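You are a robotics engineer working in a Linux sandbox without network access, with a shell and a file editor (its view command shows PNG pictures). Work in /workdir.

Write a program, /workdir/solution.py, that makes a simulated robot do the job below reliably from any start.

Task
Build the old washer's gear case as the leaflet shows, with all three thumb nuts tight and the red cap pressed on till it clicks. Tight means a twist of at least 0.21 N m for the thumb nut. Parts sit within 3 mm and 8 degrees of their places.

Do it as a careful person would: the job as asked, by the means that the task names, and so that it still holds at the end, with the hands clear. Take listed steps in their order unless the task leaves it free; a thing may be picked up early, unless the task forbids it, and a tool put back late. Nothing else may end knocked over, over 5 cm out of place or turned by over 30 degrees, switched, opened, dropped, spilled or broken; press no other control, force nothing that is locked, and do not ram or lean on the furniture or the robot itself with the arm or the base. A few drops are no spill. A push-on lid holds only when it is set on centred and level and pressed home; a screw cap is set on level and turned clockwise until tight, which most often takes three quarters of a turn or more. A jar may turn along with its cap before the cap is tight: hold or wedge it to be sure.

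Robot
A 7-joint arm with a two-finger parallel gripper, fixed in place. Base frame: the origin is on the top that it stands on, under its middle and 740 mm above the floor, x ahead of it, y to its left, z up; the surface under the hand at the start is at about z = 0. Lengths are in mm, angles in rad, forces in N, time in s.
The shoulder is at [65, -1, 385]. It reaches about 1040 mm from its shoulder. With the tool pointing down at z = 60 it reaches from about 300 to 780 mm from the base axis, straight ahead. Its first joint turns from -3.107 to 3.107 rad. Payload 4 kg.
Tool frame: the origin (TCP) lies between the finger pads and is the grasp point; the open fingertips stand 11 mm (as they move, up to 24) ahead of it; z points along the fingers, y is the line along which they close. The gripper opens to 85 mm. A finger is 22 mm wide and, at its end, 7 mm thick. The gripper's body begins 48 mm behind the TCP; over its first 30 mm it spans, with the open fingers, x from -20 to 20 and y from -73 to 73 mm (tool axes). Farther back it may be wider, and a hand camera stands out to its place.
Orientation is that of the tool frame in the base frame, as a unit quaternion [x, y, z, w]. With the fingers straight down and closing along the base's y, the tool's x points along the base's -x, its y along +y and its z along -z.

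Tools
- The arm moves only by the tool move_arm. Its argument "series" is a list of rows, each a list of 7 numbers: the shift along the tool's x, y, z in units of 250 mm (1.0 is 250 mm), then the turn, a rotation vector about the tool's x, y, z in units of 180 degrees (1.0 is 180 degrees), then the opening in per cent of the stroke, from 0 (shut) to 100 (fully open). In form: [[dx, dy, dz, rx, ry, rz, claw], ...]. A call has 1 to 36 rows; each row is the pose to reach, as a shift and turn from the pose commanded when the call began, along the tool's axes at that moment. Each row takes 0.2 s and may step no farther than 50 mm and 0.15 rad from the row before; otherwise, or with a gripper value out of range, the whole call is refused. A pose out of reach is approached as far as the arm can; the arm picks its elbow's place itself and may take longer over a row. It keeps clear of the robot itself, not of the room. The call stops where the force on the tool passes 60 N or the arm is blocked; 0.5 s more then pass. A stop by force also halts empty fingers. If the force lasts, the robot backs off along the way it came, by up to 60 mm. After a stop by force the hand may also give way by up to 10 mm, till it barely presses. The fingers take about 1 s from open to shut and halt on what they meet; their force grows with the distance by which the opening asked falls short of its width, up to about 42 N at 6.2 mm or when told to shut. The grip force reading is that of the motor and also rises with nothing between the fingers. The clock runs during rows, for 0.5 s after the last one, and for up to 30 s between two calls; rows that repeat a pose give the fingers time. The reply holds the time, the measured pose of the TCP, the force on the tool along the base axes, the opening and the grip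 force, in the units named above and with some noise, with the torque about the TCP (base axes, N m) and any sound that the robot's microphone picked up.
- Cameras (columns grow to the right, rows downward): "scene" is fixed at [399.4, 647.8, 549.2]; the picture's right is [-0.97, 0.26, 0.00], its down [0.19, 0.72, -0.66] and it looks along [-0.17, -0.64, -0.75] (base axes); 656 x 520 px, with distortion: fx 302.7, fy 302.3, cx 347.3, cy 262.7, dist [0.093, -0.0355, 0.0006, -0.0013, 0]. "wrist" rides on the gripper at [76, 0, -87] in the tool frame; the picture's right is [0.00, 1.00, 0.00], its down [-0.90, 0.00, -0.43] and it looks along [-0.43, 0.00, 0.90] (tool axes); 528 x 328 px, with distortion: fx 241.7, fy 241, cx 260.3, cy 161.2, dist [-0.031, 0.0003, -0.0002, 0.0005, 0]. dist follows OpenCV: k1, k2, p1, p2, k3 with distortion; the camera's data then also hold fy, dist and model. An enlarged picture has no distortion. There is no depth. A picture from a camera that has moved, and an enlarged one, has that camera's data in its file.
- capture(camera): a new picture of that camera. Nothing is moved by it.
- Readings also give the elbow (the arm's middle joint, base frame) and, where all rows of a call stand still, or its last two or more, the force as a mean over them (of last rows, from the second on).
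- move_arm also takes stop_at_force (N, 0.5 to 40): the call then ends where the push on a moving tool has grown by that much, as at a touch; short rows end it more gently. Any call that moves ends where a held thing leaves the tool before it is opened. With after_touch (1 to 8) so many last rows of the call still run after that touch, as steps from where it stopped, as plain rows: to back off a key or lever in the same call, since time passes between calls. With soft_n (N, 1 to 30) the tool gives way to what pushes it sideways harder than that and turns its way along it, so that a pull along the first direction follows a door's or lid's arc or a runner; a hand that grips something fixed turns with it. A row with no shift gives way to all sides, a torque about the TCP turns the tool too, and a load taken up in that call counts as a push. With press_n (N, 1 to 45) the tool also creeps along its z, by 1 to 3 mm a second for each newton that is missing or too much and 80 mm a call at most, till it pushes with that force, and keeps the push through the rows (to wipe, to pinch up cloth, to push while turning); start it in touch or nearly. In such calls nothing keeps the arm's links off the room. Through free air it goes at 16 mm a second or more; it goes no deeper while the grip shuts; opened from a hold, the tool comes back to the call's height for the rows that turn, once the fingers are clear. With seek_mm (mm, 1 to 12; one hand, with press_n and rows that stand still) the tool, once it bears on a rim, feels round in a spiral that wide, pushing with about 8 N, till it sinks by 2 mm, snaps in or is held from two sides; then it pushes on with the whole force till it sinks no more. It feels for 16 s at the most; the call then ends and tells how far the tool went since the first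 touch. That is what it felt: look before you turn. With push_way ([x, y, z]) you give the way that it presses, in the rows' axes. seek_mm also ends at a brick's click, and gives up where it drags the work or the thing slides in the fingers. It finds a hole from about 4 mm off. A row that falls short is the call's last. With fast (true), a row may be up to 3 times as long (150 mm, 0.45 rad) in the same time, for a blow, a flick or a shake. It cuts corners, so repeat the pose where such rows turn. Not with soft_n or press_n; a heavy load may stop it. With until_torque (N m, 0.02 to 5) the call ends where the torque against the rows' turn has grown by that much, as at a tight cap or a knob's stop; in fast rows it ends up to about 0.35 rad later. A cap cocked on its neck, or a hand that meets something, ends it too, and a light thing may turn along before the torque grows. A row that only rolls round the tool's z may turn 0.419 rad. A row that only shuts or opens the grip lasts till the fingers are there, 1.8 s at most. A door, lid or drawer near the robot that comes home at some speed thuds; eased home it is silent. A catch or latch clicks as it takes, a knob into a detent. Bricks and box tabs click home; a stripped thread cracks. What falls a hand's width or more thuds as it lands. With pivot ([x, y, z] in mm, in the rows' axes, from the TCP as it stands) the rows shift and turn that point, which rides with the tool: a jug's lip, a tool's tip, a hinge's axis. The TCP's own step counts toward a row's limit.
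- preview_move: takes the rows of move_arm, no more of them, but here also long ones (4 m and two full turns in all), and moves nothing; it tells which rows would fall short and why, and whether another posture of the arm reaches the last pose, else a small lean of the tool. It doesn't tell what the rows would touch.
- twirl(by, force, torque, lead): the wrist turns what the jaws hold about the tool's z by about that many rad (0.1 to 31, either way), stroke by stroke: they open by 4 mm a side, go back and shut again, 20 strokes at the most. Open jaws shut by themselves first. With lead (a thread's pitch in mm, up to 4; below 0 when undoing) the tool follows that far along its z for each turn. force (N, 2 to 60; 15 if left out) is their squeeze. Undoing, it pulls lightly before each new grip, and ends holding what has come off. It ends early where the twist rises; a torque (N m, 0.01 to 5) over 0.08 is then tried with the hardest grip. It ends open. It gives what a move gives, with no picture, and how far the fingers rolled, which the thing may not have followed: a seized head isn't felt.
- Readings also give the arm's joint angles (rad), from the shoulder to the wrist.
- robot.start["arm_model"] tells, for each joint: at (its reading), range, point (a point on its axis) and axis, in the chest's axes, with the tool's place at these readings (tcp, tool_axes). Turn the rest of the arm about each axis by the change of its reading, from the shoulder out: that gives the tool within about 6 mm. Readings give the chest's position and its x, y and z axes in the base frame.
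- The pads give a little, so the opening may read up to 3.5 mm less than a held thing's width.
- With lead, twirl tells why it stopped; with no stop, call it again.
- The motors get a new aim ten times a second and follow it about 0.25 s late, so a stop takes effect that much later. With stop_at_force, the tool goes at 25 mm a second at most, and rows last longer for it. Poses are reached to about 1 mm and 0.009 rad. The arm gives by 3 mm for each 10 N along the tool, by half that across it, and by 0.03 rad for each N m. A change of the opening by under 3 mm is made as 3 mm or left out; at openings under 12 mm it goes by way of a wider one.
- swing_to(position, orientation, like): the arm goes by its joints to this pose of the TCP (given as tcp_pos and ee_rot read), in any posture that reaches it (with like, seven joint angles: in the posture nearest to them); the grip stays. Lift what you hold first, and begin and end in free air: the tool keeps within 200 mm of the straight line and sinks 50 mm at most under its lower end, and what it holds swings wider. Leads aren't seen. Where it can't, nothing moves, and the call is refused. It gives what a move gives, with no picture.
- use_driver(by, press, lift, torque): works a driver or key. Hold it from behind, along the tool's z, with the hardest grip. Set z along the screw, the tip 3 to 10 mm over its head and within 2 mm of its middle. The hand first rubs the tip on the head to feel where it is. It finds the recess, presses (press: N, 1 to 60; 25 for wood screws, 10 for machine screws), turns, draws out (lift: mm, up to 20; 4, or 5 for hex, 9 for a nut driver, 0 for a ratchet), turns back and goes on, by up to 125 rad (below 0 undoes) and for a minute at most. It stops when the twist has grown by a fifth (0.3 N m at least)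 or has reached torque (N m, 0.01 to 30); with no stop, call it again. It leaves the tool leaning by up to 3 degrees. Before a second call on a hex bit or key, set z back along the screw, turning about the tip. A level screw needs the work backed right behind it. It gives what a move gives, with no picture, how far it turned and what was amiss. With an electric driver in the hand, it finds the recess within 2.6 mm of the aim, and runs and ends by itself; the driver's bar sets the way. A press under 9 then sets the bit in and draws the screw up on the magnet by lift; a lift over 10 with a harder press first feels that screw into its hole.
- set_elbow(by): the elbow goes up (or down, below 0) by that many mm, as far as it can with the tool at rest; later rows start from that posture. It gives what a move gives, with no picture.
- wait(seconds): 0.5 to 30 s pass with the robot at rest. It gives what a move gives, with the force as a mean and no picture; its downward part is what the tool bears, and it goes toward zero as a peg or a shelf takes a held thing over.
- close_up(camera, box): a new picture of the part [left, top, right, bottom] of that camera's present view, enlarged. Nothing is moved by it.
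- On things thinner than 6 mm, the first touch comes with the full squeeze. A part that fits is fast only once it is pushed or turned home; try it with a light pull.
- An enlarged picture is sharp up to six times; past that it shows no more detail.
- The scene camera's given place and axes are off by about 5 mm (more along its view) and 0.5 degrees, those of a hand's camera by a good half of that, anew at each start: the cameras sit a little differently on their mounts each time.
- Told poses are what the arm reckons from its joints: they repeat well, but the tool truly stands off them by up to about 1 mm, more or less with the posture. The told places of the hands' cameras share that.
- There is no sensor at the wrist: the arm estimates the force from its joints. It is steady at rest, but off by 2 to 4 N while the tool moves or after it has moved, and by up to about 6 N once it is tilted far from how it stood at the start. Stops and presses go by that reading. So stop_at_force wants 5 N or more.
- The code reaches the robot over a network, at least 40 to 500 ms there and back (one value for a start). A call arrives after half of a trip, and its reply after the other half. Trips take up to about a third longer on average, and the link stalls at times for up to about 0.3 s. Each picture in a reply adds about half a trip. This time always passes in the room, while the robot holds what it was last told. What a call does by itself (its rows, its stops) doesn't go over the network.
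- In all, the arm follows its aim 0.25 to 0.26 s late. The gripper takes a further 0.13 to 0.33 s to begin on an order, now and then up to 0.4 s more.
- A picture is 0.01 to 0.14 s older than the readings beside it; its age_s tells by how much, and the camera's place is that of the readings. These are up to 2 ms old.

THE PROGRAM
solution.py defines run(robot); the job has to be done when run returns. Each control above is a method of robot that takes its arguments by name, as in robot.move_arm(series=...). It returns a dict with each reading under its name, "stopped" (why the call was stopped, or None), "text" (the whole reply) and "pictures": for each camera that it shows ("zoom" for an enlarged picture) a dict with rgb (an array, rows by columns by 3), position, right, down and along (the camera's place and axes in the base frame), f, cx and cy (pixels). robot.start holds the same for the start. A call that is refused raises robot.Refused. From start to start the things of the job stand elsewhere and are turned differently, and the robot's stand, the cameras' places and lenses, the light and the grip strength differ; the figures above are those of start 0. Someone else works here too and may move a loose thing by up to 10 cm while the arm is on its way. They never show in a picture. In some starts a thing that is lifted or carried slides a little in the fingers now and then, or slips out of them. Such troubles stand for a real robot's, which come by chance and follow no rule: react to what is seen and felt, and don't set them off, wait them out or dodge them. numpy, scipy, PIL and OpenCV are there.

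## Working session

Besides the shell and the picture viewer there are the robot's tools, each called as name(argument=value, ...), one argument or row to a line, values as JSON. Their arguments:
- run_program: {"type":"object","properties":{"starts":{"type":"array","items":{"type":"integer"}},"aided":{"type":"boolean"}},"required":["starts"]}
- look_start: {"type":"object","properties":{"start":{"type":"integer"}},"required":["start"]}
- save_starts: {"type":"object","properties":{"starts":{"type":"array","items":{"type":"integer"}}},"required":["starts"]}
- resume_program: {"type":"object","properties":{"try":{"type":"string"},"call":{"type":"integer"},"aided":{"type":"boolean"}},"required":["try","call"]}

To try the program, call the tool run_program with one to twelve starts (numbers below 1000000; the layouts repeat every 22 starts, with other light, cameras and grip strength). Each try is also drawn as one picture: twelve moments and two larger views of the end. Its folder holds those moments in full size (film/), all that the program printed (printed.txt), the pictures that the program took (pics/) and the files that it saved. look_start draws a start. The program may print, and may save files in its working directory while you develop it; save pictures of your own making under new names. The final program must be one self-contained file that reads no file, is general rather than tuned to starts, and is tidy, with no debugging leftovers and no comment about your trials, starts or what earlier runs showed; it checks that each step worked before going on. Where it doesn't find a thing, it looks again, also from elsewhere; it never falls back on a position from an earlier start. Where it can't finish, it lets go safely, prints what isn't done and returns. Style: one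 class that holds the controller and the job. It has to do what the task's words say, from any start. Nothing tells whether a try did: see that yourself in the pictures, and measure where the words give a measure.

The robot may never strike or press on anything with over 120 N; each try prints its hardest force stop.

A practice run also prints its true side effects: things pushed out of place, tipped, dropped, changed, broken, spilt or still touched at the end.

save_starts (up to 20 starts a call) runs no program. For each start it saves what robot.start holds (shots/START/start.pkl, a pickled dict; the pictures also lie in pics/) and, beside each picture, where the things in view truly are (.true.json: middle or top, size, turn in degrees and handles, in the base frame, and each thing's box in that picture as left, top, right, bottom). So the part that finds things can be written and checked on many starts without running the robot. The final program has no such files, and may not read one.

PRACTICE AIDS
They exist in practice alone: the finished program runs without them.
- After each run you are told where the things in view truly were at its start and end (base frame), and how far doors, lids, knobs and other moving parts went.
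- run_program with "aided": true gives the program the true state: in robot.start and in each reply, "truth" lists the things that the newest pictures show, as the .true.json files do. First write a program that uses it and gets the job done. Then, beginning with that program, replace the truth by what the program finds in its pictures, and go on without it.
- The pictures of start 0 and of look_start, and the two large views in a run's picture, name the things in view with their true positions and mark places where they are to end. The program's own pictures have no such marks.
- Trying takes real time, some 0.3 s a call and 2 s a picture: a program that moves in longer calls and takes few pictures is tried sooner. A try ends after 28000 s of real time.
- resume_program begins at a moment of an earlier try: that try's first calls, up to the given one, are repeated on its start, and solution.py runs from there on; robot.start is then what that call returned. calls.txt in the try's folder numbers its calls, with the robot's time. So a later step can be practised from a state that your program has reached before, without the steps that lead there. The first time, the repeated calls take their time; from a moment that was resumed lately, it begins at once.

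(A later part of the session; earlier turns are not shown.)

View /tmp/m.png

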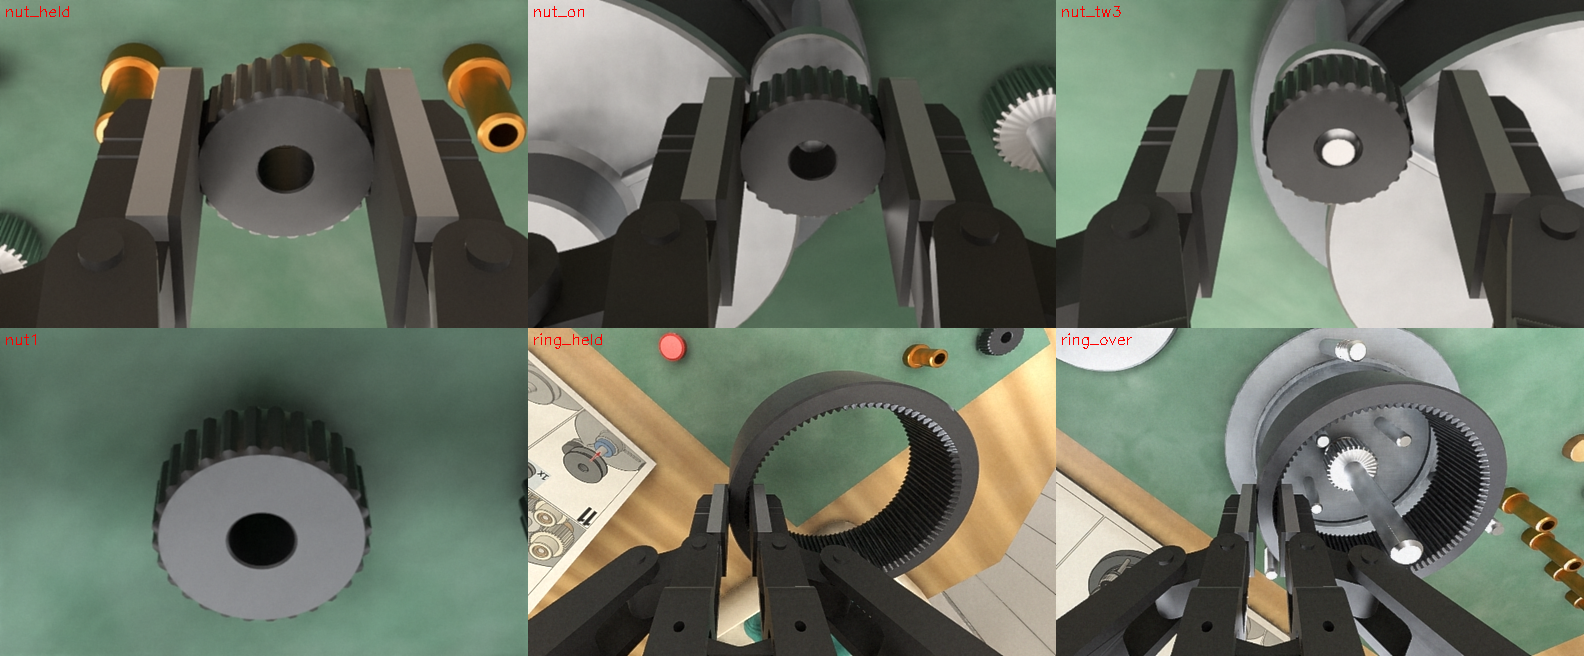

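```bash
cd /workdir && ls && ls dev runs && wc dev/main.py && cat dev/main.py
```

```text
dev
pics
runs
shots
solution.py
start0
dev:
__pycache__
base.py
brief.sh
cals.pk
main.py
mont.py
prof.py
prof2.py
prof3.py
t1.py
t2.py
t3.py
t4.py
t5.py
topng.py
vis.py

runs:
002_start0
003_start0
004_start1
004_start2
005_start0
006_start0
006_start1
006_start2
006_start3
007_start0
007_start1
007_start2
007_start3
007_start4
007_start6
007_start7
007_start8
008_start1
008_start2
008_start3
008_start4
008_start6
009_start0
010_start22
010_start23
010_start24
010_start25
010_start26
010_start28
010_start29
010_start30
010_start31
010_start32
010_start34
010_start36
  965  6006 49525 dev/main.py
"""Assemble the washer's gear case as its leaflet shows.

Every part is a turned shape with a known half section.  The program finds the parts by
fitting the edges of those shapes to the wrist camera's pictures, measures each part again
in the hand beside the pin that it goes on, feels it home and checks it in a last picture.
Lengths are in mm, angles in rad; a pose is a 4 x 4 matrix in the robot's base frame, and a
part's own frame has its origin in the middle of its foot and z up its axis.
"""
from collections import namedtuple
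from types import SimpleNamespace

import cv2
import numpy as np
from scipy.ndimage import maximum_filter
from scipy.optimize import least_squares
from scipy.spatial.transform import Rotation

# Colours as the least and the most of (log red/green, log blue/green, log relative brightness).
GREY = (-.15, -.15, -9), (.17, .15, 9)
DARK = (-.15, -.15, -9), (.2, .15, .25)
LIGHT = (-.15, -.25, .1), (.17, .15, 9)
RED = (.45, -.4, -9), (9, .3, 9)
BLUE = (-9, .2, -9), (-.1, 9, 9)
BRASS = (0, -9, -9), (.9, -.5, 9)
GREEN = (-.6, -.45, -9), (-.12, -.05, 9)

# section: corners (radius, height, how crisp that edge looks); width and depth: of the grip.
Kind = namedtuple('Kind', 'section colour width depth', defaults=(GREY, 0, 0))
KINDS = {
    'bearing': Kind([(6.2, 0, 0), (13, 0, 0), (13, 9.3, .5), (12.4, 10, 1), (7.2, 10, 1),
                     (6.2, 9, .5)], LIGHT, 26, 8),
    'bush': Kind([(4.2, 0, 0), (10, 0, .3), (10, 9.3, .5), (9.4, 10, .5), (7, 10, .3),
                  (7, 34.8, .5), (6, 36, 1), (4.2, 36, 1)], BRASS, 14, 18),
    'planet': Kind([(7.2, 0, 0), (16.8, 0, .2), (16.2, 16, .3), (11, 16, 0), (11, 25.3, .3),
                    (10.5, 26, .6), (7.2, 26, 1)], LIGHT, 22, 8.5),
    'sun': Kind([(0, 0, 0), (14.5, 0, .2), (14.5, 16, .3), (6, 16, .3), (6, 83.4, 1),
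                 (4.6, 85, 1), (0, 85, 0)], GREY, 12, 28),
    'ring': Kind([(48.5, 0, 0), (58, 0, .3), (58, 37, .5), (56.9, 38, 1), (49.8, 38, 1),
                  (48.5, 36.7, 0)], DARK, 10.4, 6.5),
    'cover': Kind([(6.2, 0, 0), (60, 0, 0), (60, 4, .3), (59, 5, 1), (19, 5, .3), (19, 20, .5),
                   (18, 21, 1), (6.2, 21, 1)], GREY, 38, 11),
    'nut': Kind([(4.6, 0, 0), (14.1, 0, 0), (14.1, 15, .2), (13.4, 16, 1), (4.6, 16, 1)],
                DARK, 28, 11),
    'seal': Kind([(6.1, 0, 0), (15, 0, .3), (15, 9, 1), (14, 10, .5), (7.1, 10, .5),
                  (6.1, 9, 1)], BLUE, 30, 8),
    'pulley': Kind([(6.2, 0, 0), (28, 0, .3), (28, 15.4, .5), (27.5, 16, 1), (7.4, 16, 1),
                    (6.2, 15, .5)], GREY, 56, 13),
    'cap': Kind([(0, 0, 0), (11, 0, 0), (11, .8, .5), (11, 14, 1), (9, 16, 1), (0, 16, 0)],
                RED, 22, 12),
    'base': Kind([(0, 0, 0), (82, 0, .3), (82, 13, .5), (80.9, 14, 1), (62.5, 14, 0),
                  (62.5, 18, .5), (58.5, 18, .5), (58.5, 14, .5), (0, 14, 0)]),
    'post': Kind([(0, 0, 0), (6, 0, 0), (6, 19.8, .4), (4.85, 21, 1), (0, 21, 0)]),
    'pin': Kind([(0, 0, 0), (4, 0, 0), (4, 34, .4), (3.08, 35, 1), (0, 35, 0)]),
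    'stud': Kind([(0, 0, 0), (4, 0, 0), (4, 59, .4), (3.08, 60, 1), (0, 60, 0)]),
    'pin tip': Kind([(0, 0, 0), (4, 0, 0), (4, 5, .4), (3.08, 6, 1), (0, 6, 0)]),
    'post tip': Kind([(0, 0, 0), (6, 0, 0), (6, 4.8, .4), (4.85, 6, 1), (0, 6, 0)]),
    'bush tip': Kind([(4.2, 0, 0), (7, 0, 0), (7, 4.8, .5), (6, 6, 1), (4.2, 6, 1)]),
    'sun tip': Kind([(0, 0, 0), (6, 0, 0), (6, 4.4, .7), (4.6, 6, 1), (0, 6, 0)]),
}
PARTS = [name for name, kind in KINDS.items() if kind.width]
PRESS_GAPS = {'bearing': 15, 'seal': 15, 'cap': 0}   # tight parts: the opening to push them with
TIPS = {'pin': 'pin tip', 'stud': 'pin tip', 'post': 'post tip', 'bush': 'bush tip', 'sun': 'sun tip'}
PLATE = 14                   # height of the base's plate, on which post, pins and studs stand
PIN_CIRCLE, STUD_CIRCLE = 31.5, 71
EAR_RIMS, EAR_TOP = (4.9, 12.4), 5
RING_WALL = 53.25            # radius of the middle of the ring gear's wall
PITCH = 1.25                 # of the studs' thread
TIGHT = .21                  # N m
STROKE = 85
UP = np.array([0., 0, 1])


Thing = namedtuple('Thing', 'name pose')


class Setback(Exception):
    """A step did not work out; the part can be tried again."""


def frame(origin=(0, 0, 0), turn=(0, 0, 0)):
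    """The pose with this origin, turned by this rotation vector."""
    pose = np.eye(4)
    pose[:3, :3], pose[:3, 3] = Rotation.from_rotvec(turn).as_matrix(), origin
    return pose


def apply(pose, points):
    return np.asarray(points, float) @ pose[:3, :3].T + pose[:3, 3]


def turned(pose, turn, about):
    """The pose after a turn about a point of the base frame."""
    return frame(about, turn) @ frame(-np.asarray(about)) @ pose


def tool_pose(stance):
    """The tool's pose for (x, y, z, yaw, lean); yaw and lean point to the camera's side."""
    return frame(stance[:3], UP * stance[3]) @ frame(turn=(np.pi, 0, 0)) @ frame(turn=(0, stance[4], 0))


def wrapped(angle, about=0., period=2 * np.pi):
    return about + (angle - about + period / 2) % period - period / 2


def level(angle):
    """Level unit vectors at these compass angles."""
    return np.stack([np.cos(angle), np.sin(angle), 0 * angle], -1)


def spaced(count, start=0.):
    return start + np.arange(count) * 2 * np.pi / count


def square(span, step):
    """Level shifts on a square grid."""
    ticks = np.arange(-round(span / step), round(span / step) + 1) * step
    return np.stack(np.meshgrid(ticks, ticks, [0.], indexing='ij'), -1)[:, :, 0]


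def height(name):
    return max(corner[1] for corner in KINDS[name].section)


def radius(name):
    return STUD_CIRCLE + 13 if name == 'cover' else max(c[0] for c in KINDS[name].section)


def top(name, pose):
    return apply(pose, UP * height(name))


def surface(thing):
    """Points all over a thing, in the base frame."""
    corners = np.array(KINDS[thing.name].section)[:, :2]
    rims = [rim for a, b in zip(corners, corners[1:])
            for rim in np.linspace(a, b, int(np.linalg.norm(b - a) / 8) + 2)[1:]]
    points = [r * level(spaced(int(r) + 10)) + UP * z for r, z in rims]
    if thing.name == 'cover':
        points += [ear * STUD_CIRCLE + 13 * level(spaced(20)) + UP * EAR_TOP
                   for ear in level(spaced(3))]
    return apply(thing.pose, np.vstack(points))


def overlap(one, other):
    """Whether two things would take up the same room."""
    for a, b in ((one, other), (other, one)):
        points = apply(np.linalg.inv(b.pose), surface(a))
        section = KINDS[b.name].section
        for (r, low, _), (_, high, _) in zip(section, section[1:]):
            if ((np.hypot(*points.T[:2]) < r - 3) & (points[:, 2] > low + 2)
                    & (points[:, 2] < high - 2)).any():
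                return True
    return False


def fingertip(gap):
    """How far the fingertips stand ahead of the TCP at this opening."""
    return np.sqrt(57.5 ** 2 - (gap / 2 - 5.7) ** 2) - 33


def camera_pose(picture):
    axes = Rotation.from_matrix(np.c_[picture['right'], picture['down'], picture['along']])
    return frame(picture['position'], axes.as_rotvec())


def hues(rgb):
    """A picture in the terms in which the colours above are given."""
    logs = np.log(cv2.GaussianBlur(rgb, (0, 0), .8).astype(np.float32) + 8)
    brightness = logs.max(2) - np.median(logs.max(2))
    return np.dstack([logs[..., ::2] - logs[..., 1:2], brightness])


def is_colour(values, colour):
    return ((values > colour[0]) & (values < colour[1])).all(-1)


def sample(image, pixels):
    """The image at these pixels (complex: column + i row), for a 2-D array of them."""
    return cv2.remap(image, pixels.real.astype(np.float32), pixels.imag.astype(np.float32),
                     cv2.INTER_LINEAR)


class Builder:
    def __init__(self, robot):
        self.robot = robot
        self.read(robot.start)
        self.adopt_reading()
        self.opening = self.gap
        self.lens = robot.start['pictures']['wrist']
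        self.eye = np.linalg.inv(self.tool) @ camera_pose(self.lens)
        self.mount = np.eye(4)       # how the wrist camera sits off its told place
        model = robot.start['arm_model']
        shoulder, elbow, wrist = np.array(model['point'])[1::2]
        self.shoulder = shoulder + robot.start['chest position']
        self.arm_length = np.linalg.norm(elbow - shoulder) + np.linalg.norm(wrist - elbow)
        self.hand_length = np.linalg.norm(wrist - model['tcp'])
        self.floor = 0.              # height of the mat
        self.front = self.goal[3]    # the yaw that keeps the camera on the mat's free side
        self.mat = self.mat_size = None
        self.built, self.loose = [], []
        self.held = None             # the Thing in the hand, with its pose in the tool's frame
        self.origin = None           # where it was picked up

    # ------------------------------------------------------------------ moving

    def read(self, reply):
        self.tool = frame(reply['tcp_pos'], Rotation.from_quat(reply['ee_rot']).as_rotvec())
        self.gap, self.reply = reply['finger_gap'], reply
        return reply

    def adopt_reading(self):
        """Go on from the measured pose, as the arm does after a stop."""
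        azimuth = np.arctan2(self.tool[1, 3], self.tool[0, 3])
        yaw = wrapped(np.arctan2(self.tool[0, 1], -self.tool[1, 1]), azimuth)
        self.aim = self.tool.copy()
        self.goal = np.r_[self.tool[:3, 3], yaw, np.arctan2(self.tool[2, 0], -self.tool[2, 2])]

    def send(self, rows, **options):
        """Run rows of (shift, turn); True if they ended at the force or torque asked for."""
        series = [[*(np.asarray(shift) / 250).tolist(), *(np.asarray(turn) / np.pi).tolist(),
                   float(np.clip(100 * self.opening / STROKE, 0, 100))] for shift, turn in rows]
        reply = self.read(self.robot.move_arm(series=series, **options))
        stopped = reply['stopped'] or ''
        if options and 'asked' in stopped:
            return True
        if stopped or 'out of reach' in reply['text']:
            self.adopt_reading()
            raise Setback(stopped or 'a pose was out of reach')
        return False

    def move(self, *stances, step=45., free=True, guard=None):
        """Go through these stances; True if a guarded move up or down met something.

        Rows count from the commanded pose, which is tracked in `aim`; in free air it is
        drawn toward the measured pose, so that what error is left gets smaller.
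        """
        path = [self.goal]
        for stance in stances:
            change = stance - path[-1]
            count = max(np.linalg.norm(change[:3]) / step, np.linalg.norm(change[3:]) / .13, 1)
            path += list(np.linspace(path[-1], stance, int(np.ceil(count)) + 1)[1:])
        for first in range(1, len(path), 22):
            piece = path[first:first + 22]
            poses = [np.linalg.inv(self.aim) @ tool_pose(stance) for stance in piece]
            met = self.send([(pose[:3, 3], Rotation.from_matrix(pose[:3, :3]).as_rotvec())
                             for pose in poses], **({'stop_at_force': guard} if guard else {}))
            self.goal = piece[-1].copy()
            if met:
                self.goal[2] = self.tool[2, 3]
            self.aim = tool_pose(self.goal)
            if met:
                return True
        if free and not guard:
            error = np.linalg.inv(self.aim) @ self.tool
            self.aim = self.aim @ frame(.5 * error[:3, 3],
                                        .3 * Rotation.from_matrix(error[:3, :3]).as_rotvec())
        return False

    def rise_to(self, z, **options):
        return self.move(np.r_[self.goal[:2], z, self.goal[3:]], **options)

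    def grip(self, opening):
        self.opening = opening
        self.send([((0, 0, 0), (0, 0, 0))])

    def reaches(self, stance):
        wrist = apply(tool_pose(stance), (0, 0, -self.hand_length))
        azimuth = np.arctan2(*(wrist - self.shoulder)[1::-1])
        return (260 < np.linalg.norm(wrist - self.shoulder) < self.arm_length - 25
                and abs(wrapped(stance[3] - azimuth)) < 2.6)

    def clear_height(self, stance):
        """The least height of the TCP at which hand and load pass over everything here."""
        below, width = fingertip(min(self.opening, self.gap)) + 11 * abs(stance[4]), self.gap / 2 + 55
        if self.held:
            load = surface(Thing(self.held.name, tool_pose(np.r_[0, 0, 0, stance[3:]]) @ self.held.pose))
            below = max(below, -load[:, 2].min())
            width = max(width, np.hypot(*load.T[:2]).max() + 20)
        tops = [max(thing.pose[2, 3], top(*thing)[2]) for thing in self.built + self.loose
                if np.linalg.norm(thing.pose[:2, 3] - stance[:2]) < width + radius(thing.name)]
        return max(tops + [self.floor + height('ring')]) + 12 + below

    def travel(self, stance):
        """Go straight up, across as low as is safe, and stop above or at the stance."""
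        count = int(np.linalg.norm(stance[:2] - self.goal[:2]) / 30) + 2
        path = np.linspace(self.goal, stance, count)
        heights = np.array([self.clear_height(point) for point in path])
        heights[0], heights[-1] = max(heights[0], self.goal[2]), max(heights[-1], stance[2])
        apart = abs(np.arange(count) - np.arange(count)[:, None]).clip(1) - 1
        heights = (heights - 25 * apart).max(1)
        path[:, 2] = np.minimum(np.maximum.accumulate(heights),
                                np.maximum.accumulate(heights[::-1])[::-1])
        self.move(*path, np.r_[stance[:2], max(self.clear_height(stance), stance[2]), stance[3:]])

    def crowding(self, stance, gap, things):
        """A cost for how near the fingers, coming from above, get to these things."""
        cost, to_tool = 0., np.linalg.inv(tool_pose(stance))
        for points in things:
            x, y, z = apply(to_tool, points).T
            behind = fingertip(gap) - z
            thickness = 7 + 7 * (behind > 6) + .65 * (behind - 25).clip(0)
            aside = abs(y) - gap / 2
            room = np.hypot((abs(x) - 11 - 9 * (behind > 25)).clip(0),
                            np.maximum(-aside, aside - thickness).clip(0))
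            cost += max(0, 7 - room[behind > -.5].min(initial=9)) ** 2
        return cost

    def roomiest(self, stances, gap, skip=None):
        """The best of these stances that the arm can take and rise from."""
< truncated lines 372-716 >
...[5:8] / 10, x[8:] / .016]

        best = least_squares(misses, np.r_[layout, np.zeros(6)], loss='soft_l1', f_scale=.4,
                             x_scale=[1, 1, 1, .02, .02, 1, 1, 1, .01, .01, .01]).x
        misses(best)
        return best[:5]

    def search(self, name, near):
        """Look for a part round a spot, then all over the mat, then beyond it."""
        for spots in ([near], self.tiles(0), self.tiles(130)):
            for spot in spots:
                self.take_stock(self.overview(spot), spot, PARTS)
                if any(thing.name == name for thing in self.loose):
                    return
        raise RuntimeError(f'no {name} was found')

    # ------------------------------------------------------------------ handling parts

    def grasps(self, thing):
        """Stances in which the fingers close on an upright part."""
        kind = KINDS[thing.name]
        for yaw in self.yaws():
            middle = top(*thing) + (thing.name == 'ring') * RING_WALL * level(yaw + np.pi / 2)
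            for lean in np.arange(6) * .07:
                tips = middle - UP * (kind.depth - 8 * lean)
                stance = np.r_[tips, yaw, lean]
                stance[:3] -= tool_pose(stance)[:3, 2] * fingertip(kind.width)
                stance[:2] += level(yaw)[:2] * np.tan(lean) * kind.depth / 2
                yield stance

    def pick(self, name):
        """Take a closer look at the nearest part of this kind, and take it."""
        kind, middle = KINDS[name], self.built[0].pose[:3, 3]
        if not any(thing.name == name for thing in self.loose):
            self.search(name, self.goal[:3])
        thing = min((thing for thing in self.loose if thing.name == name),
                    key=lambda thing: np.linalg.norm(thing.pose[:3, 3] - middle))
        opening = kind.width + 12
        stance = self.roomiest(self.grasps(thing), opening, thing)
        self.opening = opening
        self.travel(stance)
        self.rise_to(max(stance[2] + kind.depth + 16, self.floor + 46 + fingertip(opening)))
        view = self.look(surface(thing), 12)
        turns = np.radians(np.arange(-6, 7, 2)) if name == 'cover' else [0]
        pose, score = self.fit(view, name, [thing.pose @ frame(turn=UP * a) for a in turns], 11,
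                               rise=10, axes=[.1 * UP] * (name == 'cover'))
        self.loose = [other for other in self.loose if other is not thing]
        if score < .35 or self.tint(view, name, pose)[0] < .3:
            self.take_stock(self.overview(thing.pose[:3, 3]), thing.pose[:3, 3], PARTS)
            raise Setback(f'the {name} is not where it was')
        if abs(pose[2, 3] - self.floor) < 3.5:
            pose = self.at_height(view, name, pose, self.floor)
        thing = Thing(name, pose)
        self.loose.append(thing)
        stance = self.roomiest(self.grasps(thing), opening, thing)
        if abs(stance[3] - self.goal[3]) > .3:
            self.travel(stance)
        self.move(stance + (0, 0, kind.depth + 6, 0, 0))
        if self.move(stance, step=5, guard=10):
            raise Setback(f'the fingers met something beside the {name}')
        self.grip(0)
        if abs(self.gap - kind.width) > 3.5:
            raise Setback(f'the fingers did not close on the {name}')
        self.loose.pop()
        self.held, self.origin = Thing(name, np.linalg.inv(self.tool) @ pose), pose
        self.held.pose[1, 3] += (name == 'ring') * RING_WALL - top(*self.held)[1]

    @staticmethod
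    def at_height(view, name, pose, z):
        """The pose moved along the line of sight until its foot is at this height."""
        ray = top(name, pose) - view.camera[:3, 3]
        return frame(ray * (z - pose[2, 3]) / ray[2]) @ pose

    def stance_for(self, foot, yaw):
        """The stance in which the held part stands upright with its foot at this point."""
        axis = self.held.pose[:3, 2]
        stance = np.r_[0, 0, 0, yaw, np.arctan2(axis[0], -axis[2])]
        stance[:3] = foot - (tool_pose(stance) @ self.held.pose)[:3, 3]
        return stance

    def foot(self):
        return (self.tool @ self.held.pose)[:3, 3]

    def yaw_for(self, seat):
        """The yaw in which to put the held part on its seat."""
        yaws = self.yaws()
        if self.held.name == 'cover':
            ear = (tool_pose(self.stance_for(seat[:3, 3], 0)) @ self.held.pose)[:3, 0]
            turn = np.arctan2(seat[1, 0], seat[0, 0]) - np.arctan2(ear[1], ear[0])
            yaws = [wrapped(turn, self.front, 2 * np.pi / 3)]
        return self.roomiest([self.stance_for(seat[:3, 3], yaw) for yaw in yaws], self.gap + 5)[3]

    def sight(self, seat, peg, entry):
        """Bring the held part over its peg, measure both, and return where the peg's top is."""
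        name, target = self.held.name, np.r_[seat[:2, 3], entry]
        stance = self.stance_for(target + 14 * UP, self.yaw_for(seat))
        visible = peg is not None and radius(name) < 30
        if visible:
            lift = max(self.clear_height(stance) - stance[2], 0)
            ray = (tool_pose(stance) @ self.eye)[:3, 3] + lift * UP - target
            cover = radius(name) + 9 - (lift + 14) * .8 * np.hypot(*ray[:2]) / ray[2]
            stance[:3] -= level(stance[3]) * max(cover, 0)
        self.travel(stance)
        expected = self.tool @ self.held.pose
        view = self.look(np.vstack([surface(Thing(name, expected)), target + 9 * level(spaced(4))]), 5)
        across = self.tool[:3, 1]
        axes = [.1 * across] + [.1 * UP] * (name == 'cover') + [.1 * self.tool[:3, 0]] * (name == 'ring')
        pose, score = self.fit(view, name, [expected], 6, rise=6, axes=axes)
        if score < .4:
            tilted = [turned(expected, across * a, self.tool[:3, 3]) for a in np.arange(-5, 6) * .07]
            other, better = self.fit(view, name, tilted, 12, rise=12, axes=axes)
            if better > score + .07:
                pose, score = other, better
        if score < .25:
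            raise Setback(f'the {name} was not seen in the hand')
        self.held = Thing(name, np.linalg.inv(self.tool) @ pose)
        if visible:
            pose, score = self.fit(view, TIPS[peg.name], [frame(target - UP * height(TIPS[peg.name]))], 3.5)
            if score > .35:
                target[:2] = pose[:2, 3]
        return target

    def start_on(self, target, yaw):
        """Lower the held part onto a peg's top; True if it has begun to slip over it."""
        for above in (7, 2):
            self.move(self.stance_for(target + above * UP, yaw))
        self.move(self.stance_for(target - 4.5 * UP, yaw), step=3, free=False)
        return self.foot()[2] < target[2] - 1.2

    def slide_down(self, seat, yaw):
        """Lower the held part to its seat, giving way to the peg; True if it got there."""
        for _ in range(6):
            before = self.foot()
            self.move(self.stance_for(np.r_[before[:2], seat[2, 3] - 2], yaw), step=4, guard=9)
            if self.foot()[2] < seat[2, 3] + 1.2:
                return True
            if self.foot()[2] > before[2] - .3:
                break
        return False

    def let_go(self):
        """Take the load off the arm, then open the fingers a little."""
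        self.move(np.r_[self.goal[:2], max(self.tool[2, 3] - 1, self.goal[2]), self.goal[3:]], free=False)
        self.grip(KINDS[self.held.name].width + 5)
        self.held = None

    def put_on(self, seat, peg, entry):
        """Put the held part on its peg, as far down as it goes in the fingers, and let go."""
        name = self.held.name
        for nudge in ((0, 0), (0, 0), (1.2, 0), (-1.2, 0), (0, 1.2), (0, -1.2), (2.3, 0), (-2.3, 0)):
            target = self.sight(seat, peg, entry)
            yaw = self.yaw_for(seat)
            if not self.start_on(target + apply(frame(turn=UP * yaw), (*nudge, 0)), yaw):
                continue
            if name in PRESS_GAPS:
                self.move(self.stance_for(np.r_[self.foot()[:2], entry - 11], yaw), step=3, free=False)
                return self.let_go()
            if self.slide_down(seat, yaw) or (radius(name) < 30 and self.foot()[2] < entry - 6):
                return self.let_go()
        raise Setback(f'the {name} would not go on')

    def height_on(self, name, seat, entry):
        """How high over its seat a part sits on its peg, or None if it is not seen there."""
        heights = np.arange(0, entry - seat[2, 3] + 3, 3)
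        view = self.look([seat[:3, 3], top(name, seat) + UP * heights[-1]], radius(name) + 4)
        pose, score = self.fit(view, name, [frame(UP * z) @ seat for z in heights], 2, rise=2,
                               axes=np.eye(3)[:2] * .1)
        ray = top(name, pose) - view.camera[:3, 3]
        along = ray[:2] @ (seat - pose)[:2, 3] / (ray[:2] @ ray[:2])
        aside = np.linalg.norm((seat - pose)[:2, 3])
        if score < .35 or self.tint(view, name, pose)[0] < .25 or aside > 3 or pose[2, 2] < np.cos(.12):
            return None
        return pose[2, 3] + along * ray[2] * (radius(name) < 30) - seat[2, 3]

    def press(self, name, seat, above):
        """Push a tight part home with the fingertips; True if it went home."""
        gap = PRESS_GAPS[name]
        yaw = self.roomiest([np.r_[top(name, seat) + UP * fingertip(gap), yaw, 0] for yaw in self.yaws()], gap)[3]
        home = top(name, seat)[2] + fingertip(gap)
        self.move(np.r_[seat[:2, 3], max(self.goal[2], home + above + 4), yaw, 0])
        self.grip(gap)
        self.rise_to(home + above + 3)
        clicked = False
        for beyond in (8, 13, 18, 22):
            self.rise_to(home - beyond, step=4, free=False)
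            clicked |= 'click' in self.reply['text']
            done = clicked if name == 'cap' else self.tool[2, 3] < home + .8
            if done:
                break
        self.rise_to(self.tool[2, 3] + 4)
        return done

    def roll(self, angle, **options):
        """Roll the hand about its own axis, clockwise from above for a positive angle."""
        count = int(abs(angle) / options.pop('step', .41)) + 1
        met = self.send([((0, 0, 0), UP * angle * (k + 1) / count) for k in range(count)], **options)
        if met:
            self.adopt_reading()
        else:
            self.goal[3] -= angle
            self.aim = self.aim @ frame(turn=UP * angle)
        return met

    def screw_down(self, seat, above):
        """Run a nut down its stud, stroke by stroke, and tighten it; True if it is tight."""
        kind, swing = KINDS['nut'], 1.75
        home = top('nut', seat)[2] - kind.depth + fingertip(kind.width)
        self.opening = kind.width + 8
        self.move(np.r_[seat[:2, 3], max(self.goal[2], home + above + kind.depth + 4), self.front + swing, 0])
        for _ in range(22):
            self.move(np.r_[seat[:2, 3], home + above, self.front + swing, 0])
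            self.grip(kind.width - 2)
            self.rise_to(self.goal[2] - 1.5, free=False)
            met = self.roll(2 * swing, until_torque=.15)
            above = max(0, above - PITCH * (self.front + swing - self.goal[3]) / (2 * np.pi))
            self.grip(kind.width + 8)
            if met:
                break
            self.roll(self.goal[3] - self.front - swing)
        return self.tighten(seat, home)

    def tighten(self, seat, home):
        self.move(np.r_[seat[:2, 3], home, self.front + 1, 0])
        self.roll(.1)
        self.grip(0)
        for _ in range(16):
            self.roll(.06)
        self.grip(KINDS['nut'].width + 8)
        self.roll(.1)
        self.read(self.robot.twirl(by=1.5, torque=.26))
        self.adopt_reading()
        self.opening = self.gap
        return True

    def withdraw(self):
        self.rise_to(max(self.goal[2], self.clear_height(self.goal)))

    def recover(self):
        """After a setback: rise with the part if it is still held, else with open fingers."""
        if self.held and abs(self.gap - KINDS[self.held.name].width) > 3.5:
            name, self.held = self.held.name, None
            spot = self.tool[:3, 3]
            self.withdraw()
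            self.take_stock(self.overview(spot), spot, PARTS)
        elif not self.held and self.opening < self.gap - 2:
            self.grip(self.gap + 6)
        self.withdraw()

    # ------------------------------------------------------------------ the job

    def install(self, name, seat, peg, entry=None):
        """Put one part in its place and make sure that it sits there."""
        entry = top(*peg)[2] if entry is None else entry
        above = None
        for _ in range(8):
            try:
                if above is None:
                    if not self.held:
                        self.pick(name)
                    self.put_on(seat, peg, entry)
                    self.withdraw()
                    above = self.height_on(name, seat, entry)
                if above is None:
                    raise Setback(f'the {name} is not on its peg')
                fast = True
                if name in PRESS_GAPS or name == 'nut':
                    fast = self.screw_down(seat, above) if name == 'nut' else self.press(name, seat, above)
                    self.withdraw()
                    above = self.height_on(name, seat, entry)
                if fast and above is not None and abs(above) < 2:
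                    self.built.append(Thing(name, seat))
                    return self.built[-1]
                raise Setback(f'the {name} is not home')
            except Setback as setback:
                print(f'{name}: {setback}')
                self.recover()
        raise RuntimeError(f'the {name} could not be fitted')

    def build(self):
        self.survey()
        base, post, *pegs = self.built
        pins, studs = pegs[:4], pegs[4:]

        def over(thing, z):
            return frame(UP * z) @ thing.pose

        plate = Thing('base', over(base, PLATE))
        self.install('bearing', post.pose, post)
        bushes = [self.install('bush', pin.pose, pin) for pin in pins]
        for bush in bushes:
            self.install('planet', over(bush, 10), bush)
        sun = self.install('sun', over(post, 10), post)
        self.install('bearing', over(sun, 16), sun)
        ring = self.install('ring', plate.pose, None, plate.pose[2, 3] + 26)
        cover = self.install('cover', over(ring, height('ring')), sun)
        for stud in studs:
            self.install('nut', over(stud, height('ring') + EAR_TOP), stud)
        seal = self.install('seal', over(cover, height('cover')), sun)
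        pulley = self.install('pulley', over(seal, height('seal')), sun)
        self.install('cap', over(pulley, height('pulley')), sun)

    def run(self):
        try:
            self.build()
            print('The gear case is built.')
        except (RuntimeError, Setback, self.robot.Refused) as trouble:
            print(f'Not finished: {trouble}.')
        self.rise_to(max(self.goal[2], self.floor + 220))


def run(robot):
    Builder(robot).run()
```

```bash
cd /workdir && sed -n 283,500p dev/main.py
```

```text
    def travel(self, stance):
        """Go straight up, across as low as is safe, and stop above or at the stance."""
        count = int(np.linalg.norm(stance[:2] - self.goal[:2]) / 30) + 2
        path = np.linspace(self.goal, stance, count)
        heights = np.array([self.clear_height(point) for point in path])
        heights[0], heights[-1] = max(heights[0], self.goal[2]), max(heights[-1], stance[2])
        apart = abs(np.arange(count) - np.arange(count)[:, None]).clip(1) - 1
        heights = (heights - 25 * apart).max(1)
        path[:, 2] = np.minimum(np.maximum.accumulate(heights),
                                np.maximum.accumulate(heights[::-1])[::-1])
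        self.move(*path, np.r_[stance[:2], max(self.clear_height(stance), stance[2]), stance[3:]])

    def crowding(self, stance, gap, things):
        """A cost for how near the fingers, coming from above, get to these things."""
        cost, to_tool = 0., np.linalg.inv(tool_pose(stance))
        for points in things:
            x, y, z = apply(to_tool, points).T
            behind = fingertip(gap) - z
            thickness = 7 + 7 * (behind > 6) + .65 * (behind - 25).clip(0)
            aside = abs(y) - gap / 2
            room = np.hypot((abs(x) - 11 - 9 * (behind > 25)).clip(0),
                            np.maximum(-aside, aside - thickness).clip(0))
            cost += max(0, 7 - room[behind > -.5].min(initial=9)) ** 2
        return cost

    def roomiest(self, stances, gap, skip=None):
        """The best of these stances that the arm can take and rise from."""
        stances = [s for s in stances if self.reaches(s) and self.reaches(s + (0, 0, 80, 0, 0))]
        if not stances:
            raise Setback('the part is out of reach')
        things = [surface(thing) for thing in self.built + self.loose if thing is not skip
                  and np.linalg.norm(thing.pose[:2, 3] - stances[0][:2]) < 130 + radius(thing.name)]
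        return min(stances, key=lambda stance: self.crowding(stance, gap, things)
                   + 4 * abs(stance[3] - self.front) + 60 * abs(stance[4]))

    def yaws(self):
        return self.front + np.radians(np.arange(-90, 91, 7.5))

    # ------------------------------------------------------------------ seeing

    def look(self, points, margin):
        """An enlarged wrist picture of these points with a margin round them."""
        around = (np.reshape(points, (-1, 1, 3)) + margin * level(spaced(8))).reshape(-1, 3)
        local = apply(np.linalg.inv(self.tool @ self.eye @ self.mount), around)
        pixels = self.lens['f'] * local[:, :2] / local[:, 2:].clip(10) + (self.lens['cx'], self.lens['cy'])
        full = np.array(self.lens['rgb'].shape[1::-1])
        low, high = pixels.min(0).clip(0, full), pixels.max(0).clip(0, full)
        size = full * np.clip(((high - low) / full).max(), 1 / 6, 1)
        corner = ((low + high - size) / 2).clip(0, full - size)
        box = [round(float(edge)) for edge in (*corner, *(corner + size))]
        reply = self.robot.close_up(camera='wrist', box=box)
        return self.make_view(reply['pictures']['zoom'], self.tool, self.gap)

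    def make_view(self, picture, tool, gap):
        """A picture with its camera's pose and a map of its edges' directions."""
        smooth = cv2.GaussianBlur(np.log(picture['rgb'].astype(np.float32) + 30), (0, 0), .8)
        slopes = [cv2.Sobel(smooth, cv2.CV_32F, *order, scale=.125) for order in ((1, 0), (0, 1))]
        tensor = ((slopes[0] + 1j * slopes[1]) ** 2).sum(2)
        power = np.abs(tensor).astype(np.float32)
        rows, columns = np.indices(power.shape)
        here, across = columns + 1j * rows, np.exp(.5j * np.angle(tensor))
        ridge = (power >= sample(power, here + across)) & (power > sample(power, here - across))
        noise = 12 * np.median(power) + 1e-5
        edges = ridge * tensor / (power + noise)
        told = camera_pose(picture)
        return SimpleNamespace(
            told=told, camera=told @ self.mount, f=picture['f'], tool=tool, gap=gap,
            centre=picture['cx'] + 1j * picture['cy'], slopes=slopes, noise=noise, blurred={},
            edges=np.dstack([edges.real, edges.imag]).astype(np.float32),
            hues=hues(picture['rgb']))

    @staticmethod
    def project(view, points):
        local = (points - view.camera[:3, 3]) @ view.camera[:3, :3]
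        return view.centre + view.f * (local[..., 0] + 1j * local[..., 1]) / local[..., 2]

    def in_sight(self, view, name, pose, points):
        """Which of a part's own points are hidden neither by itself nor by the fingers."""
        body = np.zeros((900, 900), np.uint8)
        corners = np.array(KINDS[name].section)[:, :2] * 10
        cv2.fillPoly(body, [corners.round().astype(np.int32) + (0, 20)], 1)
        body = cv2.erode(body, np.ones((5, 5)))
        rays = apply(np.linalg.inv(pose), view.camera[:3, 3]) - points
        rays /= np.linalg.norm(rays, axis=1, keepdims=True)
        way = points[:, None] + rays[:, None] * np.geomspace(.5, 90, 40)[:, None]
        cells = np.stack([way[..., 2] * 10 + 20, np.hypot(way[..., 0], way[..., 1]) * 10])
        hidden = body[tuple(cells.round().clip(0, 899).astype(int))] > 0
        x, y, z = apply(np.linalg.inv(view.tool) @ pose, way).transpose(2, 0, 1)
        behind, aside = fingertip(view.gap) - z, abs(y) - view.gap / 2
        hidden |= (abs(x) < 12) & (behind > -1) & (aside > -.3) & (aside < 9 + .7 * behind)
        pixels = self.project(view, apply(pose, points))
        rows, columns = view.edges.shape[:2]
        return (~hidden.any(1) & (abs(pixels.real - columns / 2) < columns / 2 - 3)
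                & (abs(pixels.imag - rows / 2) < rows / 2 - 3))

    def outline(self, view, name, pose):
        """Points, directions and weights of the edges that a part shows, in its own frame."""
        section = KINDS[name].section
        rims = [(UP * z, r, weight) for r, z, weight in section if weight]
        if name == 'cover':
            rims += [(ear * STUD_CIRCLE + UP * EAR_TOP, r, 1)
                     for ear in level(spaced(3)) for r in EAR_RIMS]
        pieces = []
        for middle, r, weight in rims:
            angles = spaced(int(np.clip(4 * r, 28, 90)))
            pieces.append(np.c_[middle + r * level(angles), level(angles + np.pi / 2),
                                np.full(len(angles), weight)])
        eye = apply(np.linalg.inv(pose), view.camera[:3, 3])
        for (r, low, _), (r_above, high, _) in zip(section, section[1:]):
            if r == r_above and high > low + 12 and np.hypot(*eye[:2]) > 2 * r:
                grazing = np.arccos(r / np.hypot(*eye[:2])) * np.array([-1, 1])
                pieces += [np.r_[r * side + UP * z, UP, .5][None]
                           for side in level(np.arctan2(eye[1], eye[0]) + grazing)
                           for z in np.linspace(low + 2, high - 2, 12)]
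        edge = np.vstack(pieces)
        edge = edge[self.in_sight(view, name, pose, edge[:, :3])]
        return edge[:, :3], edge[:, 3:6], edge[:, 6]

    def normals(self, view, pose, points, directions):
        along = (self.project(view, apply(pose, points + .1 * directions))
                 - self.project(view, apply(pose, points)))
        return 1j * along / abs(along)

    def match(self, view, pose, outline, shifts, blur):
        """How well the picture's edges follow the outline (about 0 to 1) at each shift."""
        points, directions, weights = outline
        if not len(points):
            return np.zeros(len(shifts))
        blur = round(max(blur, 1.) * 4) / 4
        if blur not in view.blurred:
            view.blurred[blur] = cv2.GaussianBlur(view.edges, (0, 0), blur) * blur * 2.5
        wanted = self.normals(view, pose, points, directions) ** 2
        scores = []
        for some in np.array_split(shifts, len(shifts) // 2000 + 1):
            seen = sample(view.blurred[blur], self.project(view, apply(pose, points) + some[:, None]))
            agree = (seen[..., 0] * wanted.real + seen[..., 1] * wanted.imag).clip(-.5, 1)
            scores.append(agree @ weights / max(weights.sum(), 20))
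        return np.concatenate(scores)

    def fit(self, view, name, guesses, span, rise=0., axes=()):
        """The pose that best explains the picture near one of the guesses, and its score.

        It may lie `span` to the side and `rise` higher or lower, and may turn about `axes`.
        """
        eye, pose = view.camera[:3, 3], guesses[0]
        ray = top(name, pose) - eye
        distance, ray = np.linalg.norm(ray), ray / ray[2]
        scale, step, reach = view.f / distance, max(span / 7, .1), rise
        while True:
            lift = step * distance / max(radius(name), height(name) / 3) * .6
            lifts = np.arange(-int(reach / lift + .5), int(reach / lift + .5) + 1) * lift
            shifts = (square(span, step).reshape(-1, 1, 3) + lifts[:, None] * ray).reshape(-1, 3)
            scores = np.array([self.match(view, guess, self.outline(view, name, guess), shifts,
                                          .6 * step * scale) for guess in guesses])
            best, shift = np.unravel_index(scores.argmax(), scores.shape)
            pose = frame(shifts[shift]) @ guesses[best]
            if step * scale < 1.2:
                break
            guesses, span, step, reach = [pose], 1.5 * step, step / 3, min(rise, 1.5 * lift)
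        pose = self.polish(view, name, pose, [ray * rise], axes)
        return pose, self.match(view, pose, self.outline(view, name, pose), np.zeros((1, 3)), 1)[0]

    def polish(self, view, name, pose, slides, axes):
        """Move the outline onto the nearest edges, to a fraction of a pixel."""
        points, directions, weights = self.outline(view, name, pose)
        if len(points) < 10:
            return pose
        slides = np.vstack([np.eye(3)[:2] * 10, slides])
        turns = np.reshape(axes, (-1, 3))
        pivot, ticks = top(name, pose), np.arange(-3, 3.1, .5)

        def moved(x):
            return frame(x[:3] @ slides) @ turned(pose, x[3:] @ turns, pivot)

        x = np.zeros(3 + len(turns))
        for _ in range(3):
            across = self.normals(view, moved(x), points, directions)[:, None]
            start = self.project(view, apply(moved(x), points))
            line = start[:, None] + across * ticks
            slope = (sample(view.slopes[0], line) * across.real[..., None]
                     + sample(view.slopes[1], line) * across.imag[..., None])
            power = (slope ** 2).sum(2)
            peaks = (power[:, 1:-1] >= power[:, :-2]) & (power[:, 1:-1] > power[:, 2:])
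            peak = (peaks * power[:, 1:-1] * np.exp(-.4 * ticks[1:-1] ** 2)).argmax(1) + 1
            before, at, after = (np.sqrt(power[np.arange(len(peak)), peak + k]) for k in (-1, 0, 1))
            fraction = (.5 * (before - after) / np.minimum(before - 2 * at + after, -1e-9)).clip(-1, 1)
            found = start + across[:, 0] * (ticks[peak] + .5 * fraction)
            trust = np.sqrt(weights * peaks.any(1) * at ** 2 / (at ** 2 + view.noise))

            def misses(x):
                off = (self.project(view, apply(moved(x), points)) - found) / across[:, 0]
                return np.r_[trust * off.real, x]

            x = least_squares(misses, x, loss='cauchy', f_scale=.5, max_nfev=8).x
        return moved(x)

    def tint(self, view, name, pose):
        """The shares of a part's surface, and of a rim round it, that show the part's colour."""
        corners, spokes = np.array(KINDS[name].section)[:, :2], level(spaced(24))
        eye = apply(np.linalg.inv(pose), view.camera[:3, 3])
        points, areas = [], []
        for (r, z), (dr, dz) in zip((corners[1:] + corners[:-1]) / 2, np.diff(corners, axis=0)):
            points.append(r * spokes + UP * z)
            areas.append(r * ((dz * spokes - dr * UP) @ eye).clip(0))
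        points, areas = np.vstack(points), np.concatenate(areas)
        areas = areas * self.in_sight(view, name, pose, points)
        body = np.vstack([(r + 2.5) * spokes + UP * z for r, z in corners])
        body = self.project(view, apply(pose, body))
        rim = body[cv2.convexHull(np.c_[body.real, body.imag].astype(np.float32),
                                  returnPoints=False).ravel()]
        inside, outside = (is_colour(sample(view.hues, pixels[None])[0], KINDS[name].colour)
                           for pixels in (self.project(view, apply(pose, points)), rim))
        return inside @ areas / (areas.sum() + 1e-6), outside.mean()

    def candidates(self, view, name, spot, span):
        """Upright parts of this kind that may stand round the spot, as (likeness, Thing)."""
        pose, shifts = frame(spot), square(span, 2.5)
        points, directions, weights = self.outline(view, name, pose)
```

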